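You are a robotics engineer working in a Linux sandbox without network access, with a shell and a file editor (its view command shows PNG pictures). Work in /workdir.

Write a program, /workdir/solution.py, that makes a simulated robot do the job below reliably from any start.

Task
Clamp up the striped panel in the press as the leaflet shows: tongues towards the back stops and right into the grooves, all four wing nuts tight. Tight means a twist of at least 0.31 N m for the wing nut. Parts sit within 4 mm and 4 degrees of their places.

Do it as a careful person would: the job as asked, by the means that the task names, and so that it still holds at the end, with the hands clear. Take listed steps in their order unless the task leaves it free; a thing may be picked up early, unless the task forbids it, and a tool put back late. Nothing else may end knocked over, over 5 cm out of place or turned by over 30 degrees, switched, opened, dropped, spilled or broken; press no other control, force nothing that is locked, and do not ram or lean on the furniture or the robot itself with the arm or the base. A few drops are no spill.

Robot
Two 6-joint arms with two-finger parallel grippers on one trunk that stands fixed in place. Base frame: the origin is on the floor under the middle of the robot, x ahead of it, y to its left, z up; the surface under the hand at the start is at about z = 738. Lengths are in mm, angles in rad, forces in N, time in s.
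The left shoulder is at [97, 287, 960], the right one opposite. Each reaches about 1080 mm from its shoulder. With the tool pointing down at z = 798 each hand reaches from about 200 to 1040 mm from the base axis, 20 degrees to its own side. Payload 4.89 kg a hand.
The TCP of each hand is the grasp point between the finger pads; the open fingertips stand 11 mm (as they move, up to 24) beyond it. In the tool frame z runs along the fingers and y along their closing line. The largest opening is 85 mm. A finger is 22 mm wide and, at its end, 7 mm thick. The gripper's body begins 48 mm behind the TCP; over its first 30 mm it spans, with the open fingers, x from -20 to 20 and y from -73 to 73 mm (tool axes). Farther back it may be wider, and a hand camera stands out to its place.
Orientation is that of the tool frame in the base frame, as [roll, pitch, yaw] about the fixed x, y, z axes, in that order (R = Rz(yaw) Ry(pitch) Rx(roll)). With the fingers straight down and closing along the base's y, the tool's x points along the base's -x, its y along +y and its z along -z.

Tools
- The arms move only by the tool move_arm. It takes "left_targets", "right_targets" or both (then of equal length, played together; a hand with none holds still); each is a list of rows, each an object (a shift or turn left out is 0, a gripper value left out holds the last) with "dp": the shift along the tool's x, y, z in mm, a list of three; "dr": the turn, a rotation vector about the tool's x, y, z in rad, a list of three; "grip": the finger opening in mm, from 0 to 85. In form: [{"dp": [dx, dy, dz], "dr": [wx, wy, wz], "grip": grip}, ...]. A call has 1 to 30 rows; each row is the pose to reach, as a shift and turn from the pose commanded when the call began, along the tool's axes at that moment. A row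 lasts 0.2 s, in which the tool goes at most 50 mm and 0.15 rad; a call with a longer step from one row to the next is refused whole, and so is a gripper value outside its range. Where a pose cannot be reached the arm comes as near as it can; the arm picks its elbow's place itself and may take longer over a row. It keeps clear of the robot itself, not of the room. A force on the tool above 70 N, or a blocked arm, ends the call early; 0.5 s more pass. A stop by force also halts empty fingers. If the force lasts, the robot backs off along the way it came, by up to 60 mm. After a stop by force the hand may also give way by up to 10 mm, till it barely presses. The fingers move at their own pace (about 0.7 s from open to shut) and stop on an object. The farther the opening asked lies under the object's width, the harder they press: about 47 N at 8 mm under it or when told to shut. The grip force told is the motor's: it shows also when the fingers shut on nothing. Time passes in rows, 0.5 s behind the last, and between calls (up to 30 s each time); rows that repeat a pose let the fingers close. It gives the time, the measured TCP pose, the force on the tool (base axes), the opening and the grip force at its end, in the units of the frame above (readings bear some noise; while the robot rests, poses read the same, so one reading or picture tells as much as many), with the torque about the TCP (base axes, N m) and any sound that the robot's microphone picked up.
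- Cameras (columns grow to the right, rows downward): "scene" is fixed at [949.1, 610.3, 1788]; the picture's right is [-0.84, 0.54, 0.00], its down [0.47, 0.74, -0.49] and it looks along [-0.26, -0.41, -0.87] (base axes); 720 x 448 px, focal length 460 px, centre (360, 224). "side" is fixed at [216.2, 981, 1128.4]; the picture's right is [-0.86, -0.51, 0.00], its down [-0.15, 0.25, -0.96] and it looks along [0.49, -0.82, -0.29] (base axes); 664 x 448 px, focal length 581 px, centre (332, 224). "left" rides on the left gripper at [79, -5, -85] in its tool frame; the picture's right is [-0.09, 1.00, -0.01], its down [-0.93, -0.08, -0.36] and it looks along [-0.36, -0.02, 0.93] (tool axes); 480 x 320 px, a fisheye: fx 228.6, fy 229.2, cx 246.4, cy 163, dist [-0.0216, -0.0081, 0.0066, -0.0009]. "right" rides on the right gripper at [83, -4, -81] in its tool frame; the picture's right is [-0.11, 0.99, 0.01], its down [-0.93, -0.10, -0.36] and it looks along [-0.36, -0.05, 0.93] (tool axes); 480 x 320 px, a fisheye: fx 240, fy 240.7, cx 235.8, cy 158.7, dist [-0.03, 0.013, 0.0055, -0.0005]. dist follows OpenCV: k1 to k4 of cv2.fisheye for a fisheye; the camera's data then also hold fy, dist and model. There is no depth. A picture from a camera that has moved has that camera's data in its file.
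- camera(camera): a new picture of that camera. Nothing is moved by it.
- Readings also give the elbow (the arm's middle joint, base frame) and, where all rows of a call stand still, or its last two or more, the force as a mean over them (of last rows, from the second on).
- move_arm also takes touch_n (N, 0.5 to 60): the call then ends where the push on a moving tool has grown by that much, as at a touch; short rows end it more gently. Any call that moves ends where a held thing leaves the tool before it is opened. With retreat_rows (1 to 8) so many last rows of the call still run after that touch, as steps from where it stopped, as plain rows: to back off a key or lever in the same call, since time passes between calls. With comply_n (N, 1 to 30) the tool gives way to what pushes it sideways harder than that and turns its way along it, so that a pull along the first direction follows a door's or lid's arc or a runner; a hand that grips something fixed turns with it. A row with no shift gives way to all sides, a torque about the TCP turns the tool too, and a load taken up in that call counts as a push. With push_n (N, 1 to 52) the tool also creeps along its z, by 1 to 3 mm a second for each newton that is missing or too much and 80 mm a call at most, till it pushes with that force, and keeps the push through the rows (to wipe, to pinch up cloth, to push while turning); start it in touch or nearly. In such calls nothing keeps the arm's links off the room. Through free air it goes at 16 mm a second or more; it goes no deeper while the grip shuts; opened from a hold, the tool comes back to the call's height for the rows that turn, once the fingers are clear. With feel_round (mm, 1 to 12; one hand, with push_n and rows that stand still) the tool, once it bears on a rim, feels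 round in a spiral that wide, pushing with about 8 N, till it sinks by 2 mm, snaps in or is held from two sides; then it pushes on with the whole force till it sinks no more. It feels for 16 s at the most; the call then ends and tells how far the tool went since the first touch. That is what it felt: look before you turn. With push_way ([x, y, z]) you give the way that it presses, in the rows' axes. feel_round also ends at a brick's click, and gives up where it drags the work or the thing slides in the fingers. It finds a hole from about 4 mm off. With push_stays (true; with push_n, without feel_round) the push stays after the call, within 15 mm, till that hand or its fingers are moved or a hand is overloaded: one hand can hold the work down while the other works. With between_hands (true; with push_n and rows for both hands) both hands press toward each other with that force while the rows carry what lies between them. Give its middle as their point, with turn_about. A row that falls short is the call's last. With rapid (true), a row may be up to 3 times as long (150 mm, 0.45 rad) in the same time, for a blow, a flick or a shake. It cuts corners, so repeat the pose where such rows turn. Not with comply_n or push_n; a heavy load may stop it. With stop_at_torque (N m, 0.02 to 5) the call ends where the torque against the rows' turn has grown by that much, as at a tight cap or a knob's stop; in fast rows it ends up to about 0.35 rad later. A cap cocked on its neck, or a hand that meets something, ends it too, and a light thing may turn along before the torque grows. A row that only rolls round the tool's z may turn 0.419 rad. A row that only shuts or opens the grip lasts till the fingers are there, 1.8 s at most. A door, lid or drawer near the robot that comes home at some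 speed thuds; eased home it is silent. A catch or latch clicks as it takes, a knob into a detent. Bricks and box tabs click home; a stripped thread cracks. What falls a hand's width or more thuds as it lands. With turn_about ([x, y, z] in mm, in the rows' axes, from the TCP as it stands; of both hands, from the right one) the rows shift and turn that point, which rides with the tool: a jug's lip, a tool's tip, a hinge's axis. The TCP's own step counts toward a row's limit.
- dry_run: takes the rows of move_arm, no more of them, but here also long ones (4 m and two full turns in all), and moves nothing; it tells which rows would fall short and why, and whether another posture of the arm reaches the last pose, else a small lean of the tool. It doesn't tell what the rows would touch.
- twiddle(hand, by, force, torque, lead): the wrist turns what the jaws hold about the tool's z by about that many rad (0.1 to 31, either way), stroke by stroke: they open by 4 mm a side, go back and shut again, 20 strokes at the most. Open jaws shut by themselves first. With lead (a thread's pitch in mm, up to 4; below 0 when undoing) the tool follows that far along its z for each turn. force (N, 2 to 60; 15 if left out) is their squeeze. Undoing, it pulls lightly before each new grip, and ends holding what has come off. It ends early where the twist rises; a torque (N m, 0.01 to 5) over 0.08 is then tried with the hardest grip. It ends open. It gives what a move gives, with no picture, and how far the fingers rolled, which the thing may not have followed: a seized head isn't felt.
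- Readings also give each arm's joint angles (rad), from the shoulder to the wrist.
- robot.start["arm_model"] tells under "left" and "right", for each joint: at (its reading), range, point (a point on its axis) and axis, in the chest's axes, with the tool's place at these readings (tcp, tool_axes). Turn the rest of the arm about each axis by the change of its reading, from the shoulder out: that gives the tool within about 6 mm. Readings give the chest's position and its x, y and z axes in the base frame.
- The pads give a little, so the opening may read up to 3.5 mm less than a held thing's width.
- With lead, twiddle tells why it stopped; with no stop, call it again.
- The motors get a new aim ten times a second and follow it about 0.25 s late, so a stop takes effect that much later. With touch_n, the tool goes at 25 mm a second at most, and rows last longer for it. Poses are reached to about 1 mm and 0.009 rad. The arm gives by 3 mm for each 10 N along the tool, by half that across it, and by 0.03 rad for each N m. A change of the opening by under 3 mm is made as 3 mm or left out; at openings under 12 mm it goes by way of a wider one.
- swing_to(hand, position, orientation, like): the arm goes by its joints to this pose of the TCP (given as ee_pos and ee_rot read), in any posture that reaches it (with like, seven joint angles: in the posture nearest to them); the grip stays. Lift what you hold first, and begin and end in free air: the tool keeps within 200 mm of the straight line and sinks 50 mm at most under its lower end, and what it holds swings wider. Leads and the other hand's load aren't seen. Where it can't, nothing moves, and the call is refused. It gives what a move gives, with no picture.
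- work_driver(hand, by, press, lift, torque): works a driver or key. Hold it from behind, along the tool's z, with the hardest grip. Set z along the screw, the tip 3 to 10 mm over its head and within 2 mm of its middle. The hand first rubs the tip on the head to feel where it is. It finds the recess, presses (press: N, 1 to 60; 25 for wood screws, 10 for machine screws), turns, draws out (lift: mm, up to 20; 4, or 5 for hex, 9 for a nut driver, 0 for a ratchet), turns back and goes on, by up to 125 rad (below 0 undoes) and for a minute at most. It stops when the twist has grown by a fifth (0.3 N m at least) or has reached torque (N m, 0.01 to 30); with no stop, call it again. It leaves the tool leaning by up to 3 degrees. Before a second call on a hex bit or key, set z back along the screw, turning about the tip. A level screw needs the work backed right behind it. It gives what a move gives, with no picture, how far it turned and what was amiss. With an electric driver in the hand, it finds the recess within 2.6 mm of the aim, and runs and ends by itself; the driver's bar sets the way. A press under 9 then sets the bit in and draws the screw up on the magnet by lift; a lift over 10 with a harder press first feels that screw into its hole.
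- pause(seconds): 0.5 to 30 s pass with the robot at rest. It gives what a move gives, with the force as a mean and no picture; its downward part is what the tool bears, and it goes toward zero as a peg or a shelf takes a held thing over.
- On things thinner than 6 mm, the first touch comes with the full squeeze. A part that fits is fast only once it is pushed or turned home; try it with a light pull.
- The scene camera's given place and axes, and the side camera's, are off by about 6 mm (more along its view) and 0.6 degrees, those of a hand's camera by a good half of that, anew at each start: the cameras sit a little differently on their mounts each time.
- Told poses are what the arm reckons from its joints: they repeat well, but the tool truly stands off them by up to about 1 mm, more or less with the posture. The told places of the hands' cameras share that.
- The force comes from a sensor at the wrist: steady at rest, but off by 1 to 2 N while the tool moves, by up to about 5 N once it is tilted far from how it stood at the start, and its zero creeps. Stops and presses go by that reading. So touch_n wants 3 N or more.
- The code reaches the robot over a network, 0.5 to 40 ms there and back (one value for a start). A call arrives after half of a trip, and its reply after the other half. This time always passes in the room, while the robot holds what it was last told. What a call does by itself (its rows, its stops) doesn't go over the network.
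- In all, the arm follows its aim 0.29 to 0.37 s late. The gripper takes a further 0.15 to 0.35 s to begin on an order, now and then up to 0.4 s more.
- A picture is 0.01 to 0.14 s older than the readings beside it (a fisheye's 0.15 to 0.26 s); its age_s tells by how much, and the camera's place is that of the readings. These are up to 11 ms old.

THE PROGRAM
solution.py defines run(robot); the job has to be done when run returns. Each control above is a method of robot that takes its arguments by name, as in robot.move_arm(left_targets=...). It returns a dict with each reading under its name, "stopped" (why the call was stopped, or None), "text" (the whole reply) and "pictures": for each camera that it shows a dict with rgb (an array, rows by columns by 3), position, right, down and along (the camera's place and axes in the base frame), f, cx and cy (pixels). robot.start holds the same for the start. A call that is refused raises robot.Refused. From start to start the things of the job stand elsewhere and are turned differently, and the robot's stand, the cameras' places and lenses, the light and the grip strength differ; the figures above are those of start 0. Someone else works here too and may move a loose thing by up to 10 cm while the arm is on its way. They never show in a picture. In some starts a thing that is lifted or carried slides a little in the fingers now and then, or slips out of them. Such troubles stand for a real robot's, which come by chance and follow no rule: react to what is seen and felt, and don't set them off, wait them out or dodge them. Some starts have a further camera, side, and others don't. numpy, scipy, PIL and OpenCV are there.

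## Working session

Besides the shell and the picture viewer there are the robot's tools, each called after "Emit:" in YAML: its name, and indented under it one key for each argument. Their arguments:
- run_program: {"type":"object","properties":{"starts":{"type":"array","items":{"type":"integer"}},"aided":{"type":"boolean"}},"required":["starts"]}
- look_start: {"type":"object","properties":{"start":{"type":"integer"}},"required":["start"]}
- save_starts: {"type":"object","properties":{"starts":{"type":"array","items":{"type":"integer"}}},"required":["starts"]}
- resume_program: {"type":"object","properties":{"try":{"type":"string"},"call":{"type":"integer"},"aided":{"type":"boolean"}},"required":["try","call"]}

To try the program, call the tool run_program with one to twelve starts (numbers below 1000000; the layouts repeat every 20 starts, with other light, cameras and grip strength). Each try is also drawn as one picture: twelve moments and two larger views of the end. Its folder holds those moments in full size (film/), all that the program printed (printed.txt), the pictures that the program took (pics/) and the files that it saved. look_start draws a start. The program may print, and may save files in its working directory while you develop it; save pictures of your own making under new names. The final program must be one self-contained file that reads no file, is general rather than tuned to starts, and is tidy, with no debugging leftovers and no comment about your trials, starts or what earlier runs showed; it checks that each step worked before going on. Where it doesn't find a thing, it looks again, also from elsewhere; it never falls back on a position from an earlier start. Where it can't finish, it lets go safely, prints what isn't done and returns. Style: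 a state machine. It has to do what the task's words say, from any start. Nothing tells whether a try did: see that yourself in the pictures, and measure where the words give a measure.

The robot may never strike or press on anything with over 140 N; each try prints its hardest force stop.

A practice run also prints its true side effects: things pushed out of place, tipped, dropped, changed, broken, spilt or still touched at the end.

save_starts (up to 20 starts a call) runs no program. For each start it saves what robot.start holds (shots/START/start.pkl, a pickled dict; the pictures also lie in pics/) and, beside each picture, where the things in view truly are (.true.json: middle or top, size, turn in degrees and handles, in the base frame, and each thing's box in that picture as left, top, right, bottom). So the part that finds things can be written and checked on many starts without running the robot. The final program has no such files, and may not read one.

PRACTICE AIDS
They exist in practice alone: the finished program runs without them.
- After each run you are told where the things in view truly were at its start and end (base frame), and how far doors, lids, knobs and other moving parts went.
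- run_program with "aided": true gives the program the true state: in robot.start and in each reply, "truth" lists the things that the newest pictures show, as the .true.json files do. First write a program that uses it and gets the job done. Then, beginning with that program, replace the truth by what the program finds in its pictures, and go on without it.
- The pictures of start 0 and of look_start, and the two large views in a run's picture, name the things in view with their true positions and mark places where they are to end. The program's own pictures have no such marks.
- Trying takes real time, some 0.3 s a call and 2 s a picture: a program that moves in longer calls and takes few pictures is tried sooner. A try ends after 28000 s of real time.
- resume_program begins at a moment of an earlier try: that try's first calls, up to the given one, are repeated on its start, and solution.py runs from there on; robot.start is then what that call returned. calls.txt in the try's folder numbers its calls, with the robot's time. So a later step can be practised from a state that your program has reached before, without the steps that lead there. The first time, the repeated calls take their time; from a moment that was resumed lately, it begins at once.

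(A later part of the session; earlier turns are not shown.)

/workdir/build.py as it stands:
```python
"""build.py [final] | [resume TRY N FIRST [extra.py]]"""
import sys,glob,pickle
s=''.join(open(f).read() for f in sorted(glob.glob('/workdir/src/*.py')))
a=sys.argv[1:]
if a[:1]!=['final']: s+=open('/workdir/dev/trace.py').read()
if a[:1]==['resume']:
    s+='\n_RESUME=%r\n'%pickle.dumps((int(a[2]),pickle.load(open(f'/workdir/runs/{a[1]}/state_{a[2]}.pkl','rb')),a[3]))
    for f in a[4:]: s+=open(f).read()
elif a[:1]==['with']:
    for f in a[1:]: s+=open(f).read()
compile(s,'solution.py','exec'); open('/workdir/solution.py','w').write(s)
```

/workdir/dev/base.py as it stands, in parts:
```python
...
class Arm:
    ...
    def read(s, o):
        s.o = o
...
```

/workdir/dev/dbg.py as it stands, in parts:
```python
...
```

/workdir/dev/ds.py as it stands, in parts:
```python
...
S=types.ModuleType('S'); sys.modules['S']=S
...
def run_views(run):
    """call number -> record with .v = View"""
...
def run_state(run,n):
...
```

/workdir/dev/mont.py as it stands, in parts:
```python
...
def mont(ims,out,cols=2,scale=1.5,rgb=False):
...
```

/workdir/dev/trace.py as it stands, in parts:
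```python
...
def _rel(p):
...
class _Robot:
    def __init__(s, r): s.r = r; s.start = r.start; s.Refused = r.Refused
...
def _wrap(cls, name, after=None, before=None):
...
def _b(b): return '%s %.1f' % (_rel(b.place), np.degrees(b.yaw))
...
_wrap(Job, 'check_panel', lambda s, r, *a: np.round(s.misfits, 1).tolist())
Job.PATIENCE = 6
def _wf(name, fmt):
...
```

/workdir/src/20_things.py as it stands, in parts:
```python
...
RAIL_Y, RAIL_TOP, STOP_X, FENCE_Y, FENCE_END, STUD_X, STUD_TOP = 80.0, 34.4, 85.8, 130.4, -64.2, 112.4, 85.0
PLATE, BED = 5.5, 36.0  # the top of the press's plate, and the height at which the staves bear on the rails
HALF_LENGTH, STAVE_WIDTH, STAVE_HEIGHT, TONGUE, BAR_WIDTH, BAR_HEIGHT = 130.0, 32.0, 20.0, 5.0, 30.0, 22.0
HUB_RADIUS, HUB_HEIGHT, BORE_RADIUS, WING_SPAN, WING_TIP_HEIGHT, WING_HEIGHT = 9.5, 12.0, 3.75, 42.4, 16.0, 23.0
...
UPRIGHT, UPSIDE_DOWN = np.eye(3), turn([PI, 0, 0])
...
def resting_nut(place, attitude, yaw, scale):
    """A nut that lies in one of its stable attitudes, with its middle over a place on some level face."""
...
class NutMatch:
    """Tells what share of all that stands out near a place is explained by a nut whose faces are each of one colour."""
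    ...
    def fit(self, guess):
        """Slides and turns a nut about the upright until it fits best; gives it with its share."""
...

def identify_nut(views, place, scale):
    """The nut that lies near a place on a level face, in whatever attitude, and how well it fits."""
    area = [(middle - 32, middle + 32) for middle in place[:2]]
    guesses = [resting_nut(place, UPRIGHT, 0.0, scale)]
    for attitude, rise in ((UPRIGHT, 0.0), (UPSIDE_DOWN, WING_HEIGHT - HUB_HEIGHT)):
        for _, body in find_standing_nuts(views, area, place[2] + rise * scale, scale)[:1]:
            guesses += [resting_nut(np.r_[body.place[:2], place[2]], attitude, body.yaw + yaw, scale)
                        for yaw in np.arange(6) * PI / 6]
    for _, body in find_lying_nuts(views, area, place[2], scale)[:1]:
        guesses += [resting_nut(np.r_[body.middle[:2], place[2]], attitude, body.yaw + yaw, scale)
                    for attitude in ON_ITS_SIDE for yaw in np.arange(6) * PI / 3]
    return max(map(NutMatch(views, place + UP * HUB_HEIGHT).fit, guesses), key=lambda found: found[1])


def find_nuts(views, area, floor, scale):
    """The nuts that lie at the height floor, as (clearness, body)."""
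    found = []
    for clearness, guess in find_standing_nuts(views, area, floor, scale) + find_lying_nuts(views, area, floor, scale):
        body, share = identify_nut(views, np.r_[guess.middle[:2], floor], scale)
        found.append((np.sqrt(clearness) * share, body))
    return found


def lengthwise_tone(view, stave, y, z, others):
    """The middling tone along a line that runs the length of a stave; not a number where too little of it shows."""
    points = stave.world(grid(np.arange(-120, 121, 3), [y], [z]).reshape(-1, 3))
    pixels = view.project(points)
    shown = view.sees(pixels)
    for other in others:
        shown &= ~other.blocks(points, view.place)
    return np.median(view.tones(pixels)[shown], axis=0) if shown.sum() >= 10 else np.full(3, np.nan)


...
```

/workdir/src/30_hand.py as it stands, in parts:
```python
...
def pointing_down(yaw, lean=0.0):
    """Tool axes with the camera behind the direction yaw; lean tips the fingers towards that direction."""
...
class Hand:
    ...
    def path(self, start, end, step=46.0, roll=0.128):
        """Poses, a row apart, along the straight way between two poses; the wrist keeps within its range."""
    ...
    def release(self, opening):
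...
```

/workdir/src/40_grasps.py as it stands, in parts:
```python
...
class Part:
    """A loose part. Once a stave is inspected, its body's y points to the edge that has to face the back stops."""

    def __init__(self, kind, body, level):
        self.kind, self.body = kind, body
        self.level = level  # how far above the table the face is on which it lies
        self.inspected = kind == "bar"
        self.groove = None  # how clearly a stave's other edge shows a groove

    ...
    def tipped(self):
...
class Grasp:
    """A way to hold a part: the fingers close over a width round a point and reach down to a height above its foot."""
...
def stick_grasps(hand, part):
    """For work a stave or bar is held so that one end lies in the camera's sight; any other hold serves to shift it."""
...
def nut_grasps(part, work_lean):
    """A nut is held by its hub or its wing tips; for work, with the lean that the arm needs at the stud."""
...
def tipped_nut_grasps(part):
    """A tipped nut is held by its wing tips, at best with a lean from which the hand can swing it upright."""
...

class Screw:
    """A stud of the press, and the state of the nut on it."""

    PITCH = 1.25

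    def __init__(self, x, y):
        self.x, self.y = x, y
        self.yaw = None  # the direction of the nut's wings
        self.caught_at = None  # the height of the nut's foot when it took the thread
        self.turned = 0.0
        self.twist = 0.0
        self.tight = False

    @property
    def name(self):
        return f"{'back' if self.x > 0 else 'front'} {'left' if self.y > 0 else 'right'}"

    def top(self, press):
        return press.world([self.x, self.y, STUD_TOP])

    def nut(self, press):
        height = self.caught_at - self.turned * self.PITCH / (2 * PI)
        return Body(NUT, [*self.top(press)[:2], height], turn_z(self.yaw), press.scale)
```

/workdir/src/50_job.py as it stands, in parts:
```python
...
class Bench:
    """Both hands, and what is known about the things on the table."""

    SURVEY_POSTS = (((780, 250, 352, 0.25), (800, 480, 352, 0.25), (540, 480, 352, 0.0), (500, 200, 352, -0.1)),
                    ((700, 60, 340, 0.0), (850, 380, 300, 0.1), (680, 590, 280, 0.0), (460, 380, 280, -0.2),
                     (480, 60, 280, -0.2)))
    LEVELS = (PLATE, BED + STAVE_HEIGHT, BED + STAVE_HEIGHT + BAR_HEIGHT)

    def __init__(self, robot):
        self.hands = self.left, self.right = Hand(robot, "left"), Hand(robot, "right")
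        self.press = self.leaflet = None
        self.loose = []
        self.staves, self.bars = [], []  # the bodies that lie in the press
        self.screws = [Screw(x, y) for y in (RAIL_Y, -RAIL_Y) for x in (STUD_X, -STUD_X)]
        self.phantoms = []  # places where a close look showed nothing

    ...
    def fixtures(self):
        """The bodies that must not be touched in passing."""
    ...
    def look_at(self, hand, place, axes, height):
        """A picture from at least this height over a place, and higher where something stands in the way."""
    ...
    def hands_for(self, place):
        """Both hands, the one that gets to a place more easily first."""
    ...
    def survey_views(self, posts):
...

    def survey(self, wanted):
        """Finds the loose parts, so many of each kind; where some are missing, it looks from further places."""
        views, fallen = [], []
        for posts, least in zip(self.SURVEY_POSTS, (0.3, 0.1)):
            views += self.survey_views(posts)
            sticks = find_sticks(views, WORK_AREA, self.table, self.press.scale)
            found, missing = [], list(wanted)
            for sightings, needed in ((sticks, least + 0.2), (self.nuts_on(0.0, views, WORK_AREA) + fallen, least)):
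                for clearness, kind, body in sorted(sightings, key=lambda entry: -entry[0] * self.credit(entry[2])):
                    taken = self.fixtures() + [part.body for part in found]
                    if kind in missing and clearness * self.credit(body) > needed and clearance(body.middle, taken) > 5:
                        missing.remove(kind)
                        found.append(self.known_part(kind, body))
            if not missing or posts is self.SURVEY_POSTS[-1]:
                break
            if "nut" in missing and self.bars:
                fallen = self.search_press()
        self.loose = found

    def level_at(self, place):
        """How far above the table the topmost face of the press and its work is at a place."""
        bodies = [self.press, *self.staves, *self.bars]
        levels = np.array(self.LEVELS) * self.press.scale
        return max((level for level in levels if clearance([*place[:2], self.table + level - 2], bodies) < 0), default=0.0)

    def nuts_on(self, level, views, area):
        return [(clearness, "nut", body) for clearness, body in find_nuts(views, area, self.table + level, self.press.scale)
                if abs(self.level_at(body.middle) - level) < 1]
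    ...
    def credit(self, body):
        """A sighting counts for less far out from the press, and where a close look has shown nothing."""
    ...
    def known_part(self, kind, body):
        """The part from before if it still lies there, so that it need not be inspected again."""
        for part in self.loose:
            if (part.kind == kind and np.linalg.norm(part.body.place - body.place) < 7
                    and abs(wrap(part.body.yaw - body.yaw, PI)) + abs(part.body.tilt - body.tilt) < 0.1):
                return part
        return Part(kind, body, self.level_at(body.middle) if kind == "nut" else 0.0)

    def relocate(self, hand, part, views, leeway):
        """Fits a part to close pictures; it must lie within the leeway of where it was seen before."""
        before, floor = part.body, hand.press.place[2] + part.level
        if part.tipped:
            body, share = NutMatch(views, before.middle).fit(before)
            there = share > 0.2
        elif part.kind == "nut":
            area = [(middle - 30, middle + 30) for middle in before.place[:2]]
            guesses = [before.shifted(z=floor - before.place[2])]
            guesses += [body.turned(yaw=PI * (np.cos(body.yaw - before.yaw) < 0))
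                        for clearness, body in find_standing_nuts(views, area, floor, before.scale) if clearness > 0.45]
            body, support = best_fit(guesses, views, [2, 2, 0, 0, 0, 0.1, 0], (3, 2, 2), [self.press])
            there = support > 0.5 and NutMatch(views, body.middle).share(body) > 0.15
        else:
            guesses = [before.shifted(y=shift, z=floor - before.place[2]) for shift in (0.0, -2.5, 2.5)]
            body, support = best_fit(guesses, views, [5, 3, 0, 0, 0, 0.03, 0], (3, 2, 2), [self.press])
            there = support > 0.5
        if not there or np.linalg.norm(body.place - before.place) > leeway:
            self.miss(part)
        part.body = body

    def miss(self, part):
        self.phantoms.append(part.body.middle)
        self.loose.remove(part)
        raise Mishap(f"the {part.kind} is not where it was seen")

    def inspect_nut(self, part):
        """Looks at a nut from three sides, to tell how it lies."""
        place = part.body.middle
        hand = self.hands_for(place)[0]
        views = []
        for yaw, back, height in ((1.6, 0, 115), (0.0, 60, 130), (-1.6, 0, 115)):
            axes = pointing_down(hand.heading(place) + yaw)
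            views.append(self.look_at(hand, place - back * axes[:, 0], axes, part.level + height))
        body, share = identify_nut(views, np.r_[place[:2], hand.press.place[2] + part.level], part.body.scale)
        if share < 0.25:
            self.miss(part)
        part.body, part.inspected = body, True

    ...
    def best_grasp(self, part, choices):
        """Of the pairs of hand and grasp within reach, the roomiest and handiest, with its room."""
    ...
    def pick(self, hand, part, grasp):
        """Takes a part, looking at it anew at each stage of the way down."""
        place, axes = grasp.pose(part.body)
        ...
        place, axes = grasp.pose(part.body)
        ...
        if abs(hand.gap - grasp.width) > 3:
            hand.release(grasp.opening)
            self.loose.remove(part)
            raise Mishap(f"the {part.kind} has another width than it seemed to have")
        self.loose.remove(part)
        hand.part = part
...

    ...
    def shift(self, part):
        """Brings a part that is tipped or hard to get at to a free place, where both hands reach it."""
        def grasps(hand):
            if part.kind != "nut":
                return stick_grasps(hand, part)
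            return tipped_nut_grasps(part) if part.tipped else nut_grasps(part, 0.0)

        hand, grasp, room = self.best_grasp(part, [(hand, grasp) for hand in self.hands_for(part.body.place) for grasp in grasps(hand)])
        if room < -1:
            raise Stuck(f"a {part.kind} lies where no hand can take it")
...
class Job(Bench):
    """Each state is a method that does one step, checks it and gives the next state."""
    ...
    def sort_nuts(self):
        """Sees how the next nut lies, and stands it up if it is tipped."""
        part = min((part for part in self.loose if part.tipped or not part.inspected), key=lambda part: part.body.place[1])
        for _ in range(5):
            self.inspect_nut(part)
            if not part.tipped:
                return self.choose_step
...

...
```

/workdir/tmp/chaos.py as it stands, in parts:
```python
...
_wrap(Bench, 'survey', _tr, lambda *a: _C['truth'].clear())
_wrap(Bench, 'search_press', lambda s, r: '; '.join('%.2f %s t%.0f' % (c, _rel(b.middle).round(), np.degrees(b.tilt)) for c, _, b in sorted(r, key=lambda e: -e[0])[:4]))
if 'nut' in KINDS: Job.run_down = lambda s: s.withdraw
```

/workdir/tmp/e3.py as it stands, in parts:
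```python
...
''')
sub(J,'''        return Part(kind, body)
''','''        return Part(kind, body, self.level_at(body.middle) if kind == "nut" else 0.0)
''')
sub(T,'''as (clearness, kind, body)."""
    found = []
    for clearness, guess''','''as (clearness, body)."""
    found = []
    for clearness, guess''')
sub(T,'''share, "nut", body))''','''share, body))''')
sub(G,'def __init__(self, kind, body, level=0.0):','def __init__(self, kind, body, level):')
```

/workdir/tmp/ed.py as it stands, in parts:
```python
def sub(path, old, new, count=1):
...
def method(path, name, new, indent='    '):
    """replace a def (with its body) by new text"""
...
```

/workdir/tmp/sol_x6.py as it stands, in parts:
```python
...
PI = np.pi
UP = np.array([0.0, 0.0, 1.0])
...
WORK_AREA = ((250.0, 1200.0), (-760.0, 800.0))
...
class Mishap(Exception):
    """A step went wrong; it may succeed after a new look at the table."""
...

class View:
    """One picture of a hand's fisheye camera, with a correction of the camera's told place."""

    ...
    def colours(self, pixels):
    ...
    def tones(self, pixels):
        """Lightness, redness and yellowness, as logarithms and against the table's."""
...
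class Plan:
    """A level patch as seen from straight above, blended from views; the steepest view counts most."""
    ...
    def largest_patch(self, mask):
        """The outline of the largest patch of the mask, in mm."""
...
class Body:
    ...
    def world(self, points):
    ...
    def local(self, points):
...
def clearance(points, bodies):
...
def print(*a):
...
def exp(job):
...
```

View /workdir/tmp/a1.png

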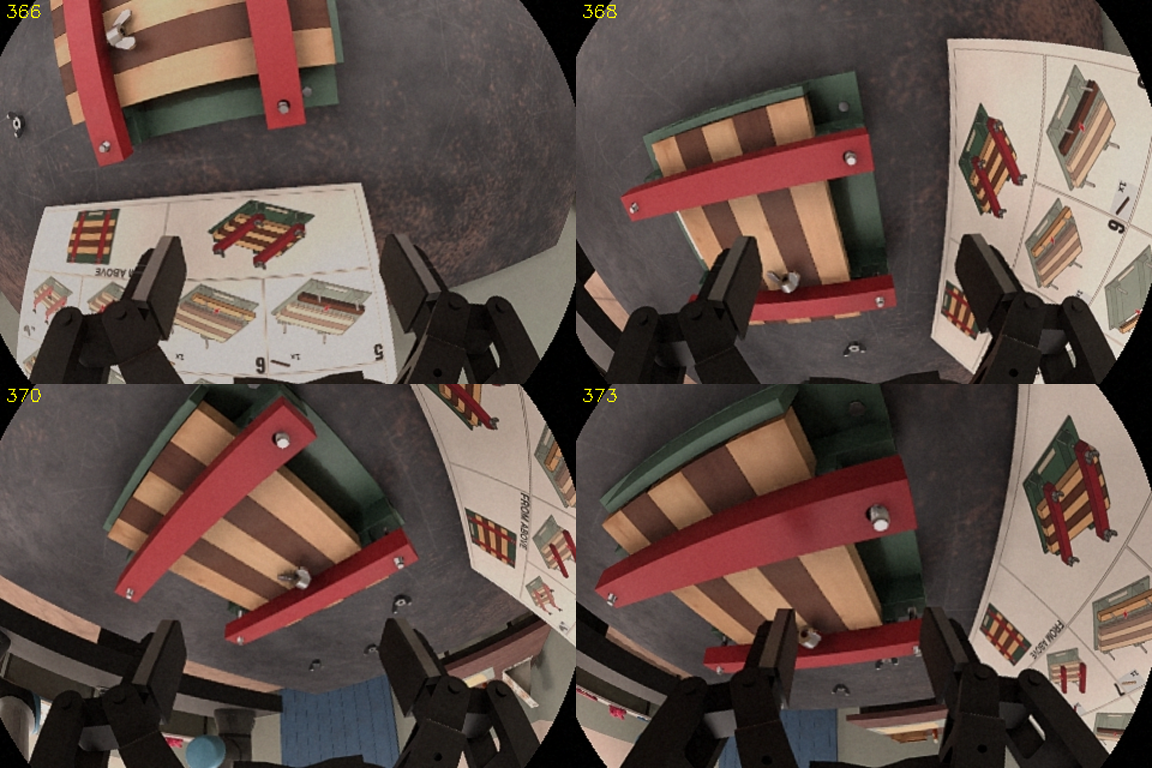

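```bash
cd /workdir && cat > tmp/a8.py <<'E'
import sys,re; sys.path.insert(0,'/workdir/dev')
from ds import *
run='032_start88'
R=run_views(run); job=run_state(run,330); s=job.press.scale
ks=[k for k in sorted(R) if 300<k<=338]; print(ks)
V=[R[k].v for k in ks[-6:]]
p=job.press.place+job.press.axes@[19,-41,56*s]
area=[(m-150,m+150) for m in job.press.place[:2]]
ims=[]
for vs in (V,[R[ks[0]].v]):
    pl=S.Plan(vs,area,p[2]+6,1.5)
    w=pl.tones[...,1]+pl.tones[...,2]
    ims.append(cv2.applyColorMap(np.clip((w+.5)*128,0,255).astype(np.uint8),cv2.COLORMAP_JET))
    M=S.NutMatch(vs,p+S.UP*10)
    res=[M.fit(S.resting_nut(p,a,y,s)) for a in [S.UPRIGHT,S.UPSIDE_DOWN]+S.ON_ITS_SIDE for y in np.arange(6)*np.pi/3]
    for b,sh in sorted(res,key=lambda e:-e[1])[:5]: print(round(sh,2),(b.middle-job.press.place)@job.press.axes,round(np.degrees(b.yaw)),round(np.degrees(b.tilt)))
mont(ims,'/workdir/tmp/a1.png',2,2)
E
python3 tmp/a8.py
```

```text
[305, 307, 309, 311, 313, 316, 318, 321, 323, 326, 328, 330, 334, 336, 338]
0.32 [ 31.95 -50.28  62.58] 114 90
0.32 [ 34.17 -52.2   62.41] 116 90
0.29 [ 28.77 -48.92  62.58] 119 90
0.29 [ 27.73 -48.93  62.58] 120 90
0.27 [ 20.95 -45.86  61.56] -169 123
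0.34 [ 35.64 -54.33  62.41] 126 90
0.31 [ 27.05 -52.92  62.58] -129 90
0.31 [ 36.12 -56.64  62.58] 123 90
0.26 [ 21.34 -47.88  64.31] 37 0
0.26 [ 19.21 -38.77  62.58] -173 90
```

View /workdir/tmp/a1.png

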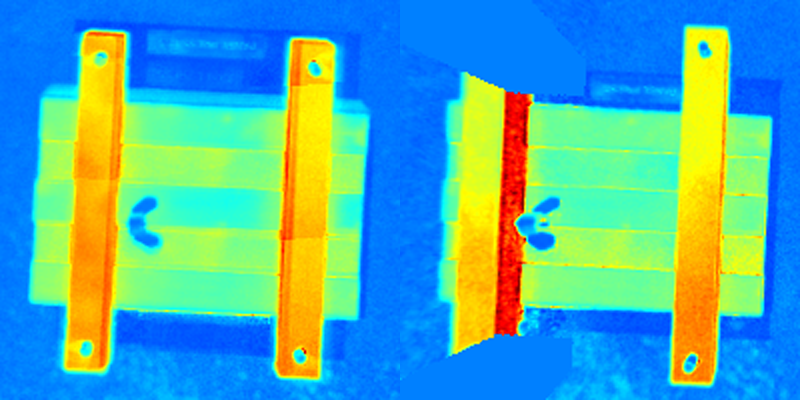

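```bash
cd /workdir && cd tmp && cat > e4.py <<'E'
from ed import *
import re
for n in ('level_at','nuts_on','search_press'): method(J,n,'')
sub(J,'''    LEVELS = (PLATE, BED + STAVE_HEIGHT, BED + STAVE_HEIGHT + BAR_HEIGHT)
''','')
sub(J,'''Part(kind, body, self.level_at(body.middle) if kind == "nut" else 0.0)''','Part(kind, body)')
sub(G,'def __init__(self, kind, body, level):','def __init__(self, kind, body, level=0.0):')
sub(T,'''as (clearness, body)."""
    found = []
    for clearness, guess''','''as (clearness, kind, body)."""
    found = []
    for clearness, guess''')
sub(T,'''share, body))''','''share, "nut", body))''')
sub(T,'''def lengthwise_tone(''','''def find_fallen_nut(views, press):
    """A nut on the panel or a bar, as if it stood upright, or None; it shows as a grey patch among the warm colours."""
    top = BED + STAVE_HEIGHT
    plan = Plan(views, square(press.place, 180), press.world([0, 0, top + 10])[2], 1.0)
    warmth = ndimage.gaussian_filter(plan.tones[..., 1:].sum(-1), 1.0)
    panel = (abs(press.local(plan.points)[..., :2] - [STOP_X - 2.5 * STAVE_WIDTH, 0]) < [72, 124]).all(-1)
    outline = plan.largest_patch(panel & ndimage.binary_closing(warmth < 0.45 * np.median(warmth[panel]), iterations=3))
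    centre, sides, angle = cv2.minAreaRect(outline)
    if not 20 < max(sides) < 60:
        return None
    on_bar = abs(abs(press.local([*centre, 0])[1]) - RAIL_Y) < BAR_WIDTH / 2
    floor = press.world([0, 0, top + on_bar * BAR_HEIGHT])[2]
    return resting_nut(np.r_[centre, floor], UPRIGHT, np.radians(angle) + PI / 2 * np.argmax(sides), press.scale)


def lengthwise_tone(''')
sub(V,'''class View:''','''def square(place, reach):
    return [(middle - reach, middle + reach) for middle in place[:2]]


class View:''')
sub(T,'''    area = [(middle - 32, middle + 32) for middle in place[:2]]''','''    area = square(place, 32)''')
sub(J,'''            area = [(middle - 30, middle + 30) for middle in before.place[:2]]
''','''            area = square(before.place, 30)
''')
method(J,'survey','''
    def survey(self, wanted):
        """Finds the loose parts, so many of each kind; where some are missing, it looks from further places."""
        views, fallen = [], []
        for posts, least in zip(self.SURVEY_POSTS, (0.3, 0.1)):
            views += self.survey_views(posts)
            found, missing = [], list(wanted)
            for find, needed in ((find_sticks, least + 0.2), (find_nuts, least)):
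                sightings = [(clearness * self.credit(body), kind, body)
                             for clearness, kind, body in find(views, WORK_AREA, self.table, self.press.scale)]
                for clearness, kind, body in sorted(sightings, key=lambda entry: -entry[0]):
                    taken = self.fixtures() + [part.body for part in found]
                    if kind in missing and clearness > needed and clearance(body.middle, taken) > 7:
                        missing.remove(kind)
                        found.append(self.known_part(kind, body))
            if not missing or ("nut" in missing and self.bars and (fallen := self.search_panel())):
                break
        self.loose = found + fallen

    def search_panel(self):
        """Looks for a nut that has fallen on the work in the press."""
        press = self.right.press
        views = [self.look_at(self.right, press.world([85, y, 0]), pointing_down(press.yaw), 190)
                 for y in (-110, -35, 35, 110)]
        nut = find_fallen_nut(views, press)
        return [Part("nut", nut, nut.place[2] - press.place[2])] if nut and self.credit(nut) > 0.4 else []
''')
sub(J,'''        """Fits a part to close pictures; it must lie within the leeway of where it was seen before."""
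        before, floor = part.body, hand.press.place[2] + part.level
''','''        """Fits a part on the table to close pictures; it must lie within the leeway of where it was seen before."""
        if part.level:
            return
        before, floor = part.body, hand.press.place[2]
''')
sub(J,'axes, part.level + height))','axes, height))')
sub(J,'hand.press.place[2] + part.level], part.body.scale)','hand.press.place[2]], part.body.scale)')
sub(J,'''        for _ in range(5):
            self.inspect_nut(part)
''','''        if part.level:
            self.shift(part)
        for _ in range(5):
            self.inspect_nut(part)
''')
sub(J,'''        """Sees how the next nut lies, and stands it up if it is tipped."""''','''        """Sees how the next nut lies, and stands it up on the table if it has fallen."""''')
sub(J,'''        def grasps(hand):
            if part.kind != "nut":
                return stick_grasps(hand, part)
            return tipped_nut_grasps(part) if part.tipped else nut_grasps(part, 0.0)

        hand, grasp, room = self.best_grasp(part, [(hand, grasp) for hand in self.hands_for(part.body.place) for grasp in grasps(hand)])
''','''        choices = [(hand, grasp) for hand in self.hands_for(part.body.place) for grasp in shifting_grasps(hand, part)]
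        hand, grasp, room = self.best_grasp(part, choices)
''')
sub(G,'''class Screw:''','''def fallen_nut_grasps(part):
    """A nut whose attitude is not known is held low down, the long or the short way."""
    for quarter, play in itertools.product(range(4), (7.0, 4.0)):
        width = WING_SPAN if quarter % 2 else HUB_RADIUS + WING_HEIGHT / 2
        yield Grasp(UP * 4, quarter * PI / 2, 0.0, width * part.body.scale, play + quarter % 2, 1.0, False)


def shifting_grasps(hand, part):
    if part.kind != "nut":
        return stick_grasps(hand, part)
    if part.level:
        return fallen_nut_grasps(part)
    return tipped_nut_grasps(part) if part.tipped else nut_grasps(part, 0.0)


class Screw:''')
sub(J,'''            hand.release(grasp.opening)
            self.loose.remove(part)
            raise Mishap(f"the {part.kind} has another width than it seemed to have")
''','''            hand.release(grasp.opening)
            self.miss(part, "has another width than it seemed to have")
''')
sub(J,'''    def miss(self, part):''','''    def miss(self, part, fault="is not where it was seen"):''')
sub(J,'''{part.kind} is not where it was seen")''','''{part.kind} {fault}")''')
sub('chaos.py','''_wrap(Bench, 'search_press', lambda s, r: '; '.join('%.2f %s t%.0f' % (c, _rel(b.middle).round(), np.degrees(b.tilt)) for c, _, b in sorted(r, key=lambda e: -e[0])[:4]))
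''','')
sub('../dev/trace.py','''Job.PATIENCE = 6''','''_wrap(Bench, 'search_panel', lambda s, r: [_b(p.body) for p in r])
Job.PATIENCE = 8''')
E
python3 e4.py; cat > a9.py <<'E'
import sys,re; sys.path.insert(0,'/workdir/dev')
from ds import *
R=run_views('032_start88'); job=run_state('032_start88',330)
b=S.find_fallen_nut([R[k].v for k in (326,328,330,334,336,338)],job.press); print((b.place-job.press.place)@job.press.axes,np.degrees(b.yaw))
for f in sorted(glob.glob('/workdir/runs/031*/trace.txt')):
    run=f.split('/')[-2]; L=open(f).read().split('\n')
    n=next(int(l.split()[0]) for l in L if 'STATE sort_nuts' in l)
    r=run_views(run)[n]; job=run_state(run,n); press=getattr(job,r.hand).press
    plan=S.Plan([r.v],S.square(press.place,180),press.world([0,0,66])[2],1.0)
    w=S.ndimage.gaussian_filter(plan.tones[...,1:].sum(-1),1.); loc=press.local(plan.points)
    m=(abs(loc[...,:2]-[5.8,20])<[72,104]).all(-1)&S.ndimage.binary_erosion(plan.seen,iterations=4)
    print(run,np.percentile(w[m],[0.5,5,50]),r.v.table_tone)
E
python3 a9.py; cd ..; (echo "DROPS, SEED, KINDS, SPAN = 6, 1, ('nut',), 130"; cat tmp/chaos.py) > tmp/x10.py;  python3 build.py resume 031_start88 288 choose_step tmp/x10.py
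```

```text
[ 18.48 -42.14  53.55] 4.085616588592529
031_start82 [0.37 0.42 0.57] [ 4.77 -0.05  0.07]
031_start83 [0.35 0.43 0.54] [ 4.44  0.07 -0.04]
031_start84 [0.32 0.33 0.45] [ 4.39 -0.04  0.08]
031_start85 [0.33 0.38 0.48] [ 4.77 -0.01  0.04]
031_start86 [0.39 0.41 0.56] [ 4.62 -0.03 -0.01]
031_start87 [0.49 0.52 0.68] [ 4.62  0.01 -0.08]
031_start88 [0.39 0.42 0.56] [4.23 0.09 0.01]
031_start89 [0.37 0.39 0.54] [4.51 0.04 0.04]
```

Emit:
resume_program:
  try: "031_start88"
  call: 288
  aided: true

```text
start 88: the program ran to its end; ended at 3476 s after 1644 calls; force stops 0; side effects: none; picture: runs/033_start88/film.png
truly, at the start (base frame, mm): grooved pine stave middle [774.0, 572.0, 756.0], turned -144.0 degrees; walnut stave middle [783.0, 375.0, 756.0], turned 173.0 degrees; middle pine stave middle [768.0, 289.0, 756.0], turned -19.0 degrees; walnut stave middle [699.0, 448.0, 756.0], turned 4.0 degrees; tongued pine stave middle [709.0, -483.0, 756.0], turned 14.0 degrees; red clamp bar middle [455.0, -104.0, 757.0], turned 175.0 degrees; red clamp bar middle [772.0, 223.0, 757.0], turned -14.0 degrees; wing nut middle [625.0, -212.0, 757.0], turned -98.0 degrees; wing nut middle [767.0, -234.0, 757.0], turned -169.0 degrees; wing nut middle [501.0, -336.0, 757.0], turned 169.0 degrees; wing nut middle [632.0, -370.0, 757.0], turned -39.0 degrees
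truly, at the end (base frame, mm): grooved pine stave middle [799.0, 35.0, 791.0], turned -93.0 degrees; walnut stave middle [771.0, 36.0, 791.0], turned -93.0 degrees; middle pine stave middle [740.0, 38.0, 791.0], turned -93.0 degrees; walnut stave middle [709.0, 40.0, 791.0], turned -93.0 degrees; tongued pine stave middle [679.0, 41.0, 791.0], turned -93.0 degrees; red clamp bar middle [729.0, -38.0, 811.0], turned 177.0 degrees; red clamp bar middle [736.0, 116.0, 811.0], turned -3.0 degrees; wing nut middle [553.0, 102.0, 755.0], turned -104.0 degrees; wing nut middle [839.0, 112.0, 835.0], turned -1.0 degrees; wing nut middle [791.0, 38.0, 811.0], turned -35.0 degrees; wing nut middle [670.0, 57.0, 760.0], turned -40.0 degrees
[301] Trouble: DROP.
[397] Trouble: DROP.
[445] Trouble: the nut has another width than it seemed to have.
[499] Trouble: the nut has another width than it seemed to have.
[551] Trouble: the nut has another width than it seemed to have.
[624] Trouble: DROP.
[691] Trouble: the nut is not where it was seen.
[786] Trouble: DROP.
[872] Trouble: DROP.
[932] Trouble: a nut is missing.
[993] Trouble: a nut is missing.
[1054] Trouble: a nut is missing.
[1120] Trouble: the nut is not where it was seen.
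[1183] Trouble: a nut is missing.
[1241] Trouble: a nut is missing.
[1299] Trouble: a nut is missing.
[1367] Trouble: the nut is not where it was seen.
[1434] Trouble: the nut is not where it was seen.
[1495] Trouble: a nut is missing.
[1553] Trouble: a nut is missing.
[1611] Trouble: a nut is missing.
[1673] Trouble: a nut is missing.
[1732] Trouble: a nut is missing.
[1790] Trouble: a nut is missing.
[1848] Trouble: a nut is missing.
[1929] Trouble: DROP.
[1932] Not done: only 0 of 4 nuts are tight.
```

```bash
cd /workdir && python3 dev/t.py 033_start88 300 935 'TRUTH|search|identify|best_grasp|PRINT|lower' | sed 's/survey TRUTH/T/; s/identify_nut/id/; s/\. / /g' | cut -c1-150;  python3 dev/t.py 033_start88 1848 1932 'TRUTH|search|identify|best_grasp|PRINT|lower'; python3 dev/t.py 033_start88 440 445;python3 dev/t.py 033_start88 498 499; python3 dev/t.py 033_start88 550 551
```

```text
301 PRINT Trouble: DROP.
332 search_panel [[13.59 -25.61 53.44] 166.9]
332 T [14 -28 61.] y170 t123; [49 -271 10.] y-169 t0; [-211 -386 10.] y169 t0; [-79 -414 10.] y-39 t0
338 id [-78.64 -414.01 -0.3 ] 140.0 tilt 0 share 0.57
344 id [-210.97 -385.71 -0.3 ] 168.3 tilt 0 share 0.59
344 best_grasp nut left [0 0 23.3] [0 0 -1.] play 16.0 room 3.7
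357 lower -0.26
365 id [-213.97 2.28 13.92] -89.9 tilt 123 share 0.71
365 best_grasp nut left [-0 18.1 7.2] [0 -0.99 0.13] play 14.0 room 4.0
377 lower 0.46
385 id [-285.32 2.12 0 ] 178.0 tilt 0 share 0.57
385 best_grasp nut left [0 0 26.1] [0 0 -1.] play 12.0 room 4.0
397 PRINT Trouble: DROP.
428 search_panel [[6.1 -6.33 53.44] 86.4]
428 T [-42 37 61.] y153 t123; [49 -271 10.] y-169 t0; [-211 -386 10.] y169 t0; [-79 -414 10.] y-39 t0
434 id [-78.68 -413.97 -0.3 ] 140.9 tilt 0 share 0.55
434 best_grasp nut left [0 0 23.3] [0 0 -1.] play 16.0 room 3.7
445 PRINT Trouble: the nut has another width than it seemed to have.
474 search_panel [[5.29 -8.59 53.44] 90.0]
474 T [-42 37 61.] y153 t123; [49 -271 10.] y-169 t0; [-211 -386 10.] y169 t0; [-79 -414 10.] y-39 t0
486 best_grasp nut left [0 0 23.3] [0 0 -1.] play 16.0 room 3.8
499 PRINT Trouble: the nut has another width than it seemed to have.
532 search_panel [[5.44 -1.58 53.44] 90.0]
532 T [-42 37 61.] y154 t123; [49 -271 10.] y-169 t0; [-211 -386 10.] y169 t0; [-79 -414 10.] y-39 t0
538 id [-211.06 -385.57 -0.3 ] 169.1 tilt 0 share 0.59
538 best_grasp nut left [0 0 23.3] [0 0 -1.] play 16.0 room 3.7
551 PRINT Trouble: the nut has another width than it seemed to have.
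580 search_panel []
610 search_panel []
610 T [-42 37 61.] y154 t123; [49 -271 10.] y-169 t0; [-211 -386 10.] y169 t0; [-79 -414 10.] y-39 t0
610 best_grasp nut None None room -inf
610 best_grasp nut left [0 0 26.1] [0 0 -1.] play 12.0 room 4.0
624 PRINT Trouble: DROP.
654 search_panel []
686 search_panel []
686 T [-42 37 61.] y154 t123; [49 -271 10.] y-169 t0; [60 2 64.] y-35 t0; [-79 -414 10.] y-39 t0
686 best_grasp nut None None room -inf
686 best_grasp nut None None room -inf
686 best_grasp nut right [0 0 26.1] [0 0 -1.] play 12.0 room 4.0
691 PRINT Trouble: the nut is not where it was seen.
723 search_panel []
753 search_panel []
753 T [-42 37 61.] y154 t123; [94 -204 10.] y179 t0; [60 2 64.] y-35 t0; [-79 -414 10.] y-39 t0
759 id [94.45 -203.7 -0.3 ] 178.1 tilt 0 share 0.62
759 best_grasp nut None None room -inf
759 best_grasp nut None None room -inf
759 best_grasp nut right [0 0 26.1] [0 0 -1.] play 12.0 room 4.0
771 lower -0.1
773 best_grasp nut left [0 0 26.1] [0 0 -1.] play 12.0 room 4.0
786 PRINT Trouble: DROP.
815 search_panel []
845 search_panel []
845 T [-42 37 61.] y154 t123; [104 78 88.] y-1 t35; [60 2 64.] y-35 t0; [-79 -414 10.] y-39 t0
845 best_grasp nut None None room -inf
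845 best_grasp nut right [0 0 26.1] [0 0 -1.] play 12.0 room 4.0
857 lower -0.19
859 best_grasp nut left [0 0 26.1] [0 0 -1.] play 12.0 room 4.0
872 PRINT Trouble: DROP.
902 search_panel []
932 search_panel []
932 T [-42 37 61.] y154 t123; [104 78 88.] y-1 t35; [60 2 64.] y-35 t0; [-62 15 13.] y-40 t123
932 PRINT Trouble: a nut is missing.
1848 search_panel []
1848 survey TRUTH [-42. 37. 61.] y154 t123; [104. 78. 88.] y-1 t35; [60. 2. 64.] y-35 t0; [-62. 15. 13.] y-40 t123
1848 PRINT Trouble: a nut is missing.
1876 search_panel [[-41.42 35.65 53.44] 152.5]
1876 survey TRUTH [-42. 37. 61.] y154 t123; [104. 78. 88.] y-1 t35; [60. 2. 64.] y-35 t0; [-62. 15. 13.] y-40 t123
1876 best_grasp nut left [0. 0. 23.3] [0. 0. -1.] play 10.0 room 0.8
1889 lower -0.36
1897 identify_nut [-236.68 0.3 13.92] 89.4 tilt 123 share 0.48
1897 best_grasp nut left [0. 18.1 7.2] [0. -0.99 0.13] play 14.0 room 4.0
1910 lower 0.48
1918 identify_nut [-285.92 1.35 0. ] 163.7 tilt 0 share 0.45
1918 best_grasp nut left [0. 0. 26.1] [0. 0. -1.] play 12.0 room 4.0
1929 PRINT Trouble: DROP.
1932 PRINT Not done: only 0 of 4 nuts are tight.
441 . l 8 {touch_n: 8} [6.19 -6.33 75.79] F [-0.5 0.7 0.9] Tz 0.02 gap 57.2 
442 . l 2 [6.19 -6.33 76.09] F [-0.5 0.7 0.9] Tz 0.03 gap 57.2 
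444 . l 2 [6.3 -6.63 76.89] F [-0.5 0.8 2.4] Tz 0.0 gap 0.0 
445 . l 1 [6.19 -6.43 75.99] F [-0.3 0.9 0.8] Tz 0.01 gap 56.4 
445 PRINT Trouble: the nut has another width than it seemed to have.
445 STATE recover
498 . l 2 [5.63 -9.26 76.89] F [-0.5 0.5 1.5] Tz 0.01 gap 0.0 
499 . l 1 [5.63 -9.26 76.09] F [-0.8 0.7 0.9] Tz 0.02 gap 57.2 
499 PRINT Trouble: the nut has another width than it seemed to have.
499 STATE recover
550 . l 2 [5.43 -1.16 76.89] F [-1.2 0. 2.1] Tz 0.01 gap 0.0 
551 . l 1 [5.34 -1.27 76.49] F [-0.8 0.7 1. ] Tz -0.01 gap 56.4 
551 PRINT Trouble: the nut has another width than it seemed to have.
551 STATE recover
```

```bash
cd /workdir; cat > tmp/a8.py <<'E'
import sys,re; sys.path.insert(0,'/workdir/dev')
from ds import *
run='033_start88'
R=run_views(run); job=run_state(run,330); press=job.right.press
ims=[]
for n in (428,902):
    V=[R[k].v for k in sorted(R) if k<=n][-4:]
    pickle.dump([vars(v) for v in V],open(f'/workdir/tmp/fallen{n}.pkl','wb'))
    pl=S.Plan(V,S.square(press.place,150),press.world([0,0,66])[2],1.0)
    w=S.ndimage.gaussian_filter(pl.tones[...,1]+pl.tones[...,2],1.)
    t=pl.tones+V[0].table_tone
    ims.append(np.clip(np.exp(np.stack([t[...,0]-t[...,2],t[...,0],t[...,0]+t[...,1]],-1)),0,255).astype(np.uint8))
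    ims.append(cv2.applyColorMap(np.clip((w+.1)*320,0,255).astype(np.uint8),cv2.COLORMAP_JET))
    loc=press.local(pl.points)*press.scale
    for c in ((-42,37),(60,2),(5,-5)): print(n,c,np.percentile(w[np.linalg.norm(loc[...,:2]-c,axis=2)<18],[2,10,25,50]))
mont(ims,'/workdir/tmp/a1.png',4,1)
E
python3 tmp/a8.py
```

```text
428 (-42, 37) [0.03 0.06 0.15 0.38]
428 (60, 2) [0.25 0.28 0.29 0.29]
428 (5, -5) [0.17 0.18 0.2  0.21]
902 (-42, 37) [0.03 0.06 0.14 0.35]
902 (60, 2) [0.06 0.09 0.22 0.39]
902 (5, -5) [0.14 0.14 0.15 0.17]
```

View /workdir/tmp/a1.png

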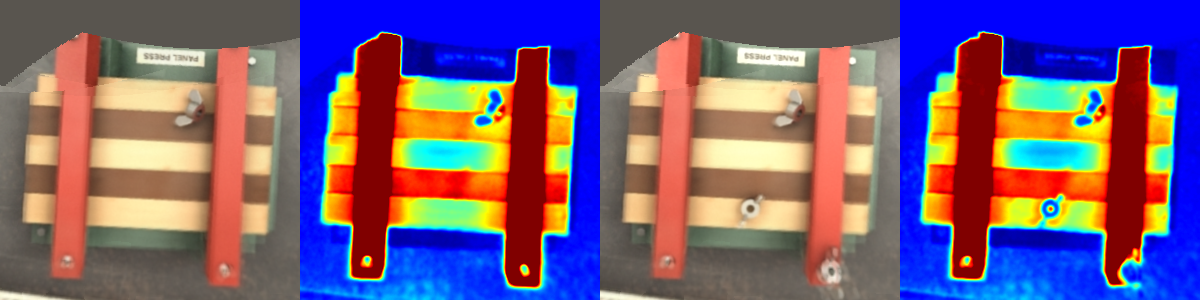

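```bash
cd /workdir; ls; wc -l src/*
```

```text
bak
build.py
dev
pics
runs
shots
solution.py
src
start0
tmp
   25 src/00_head.py
  335 src/10_vision.py
  306 src/20_things.py
  199 src/30_hand.py
  113 src/40_grasps.py
  702 src/50_job.py
 1680 total
```

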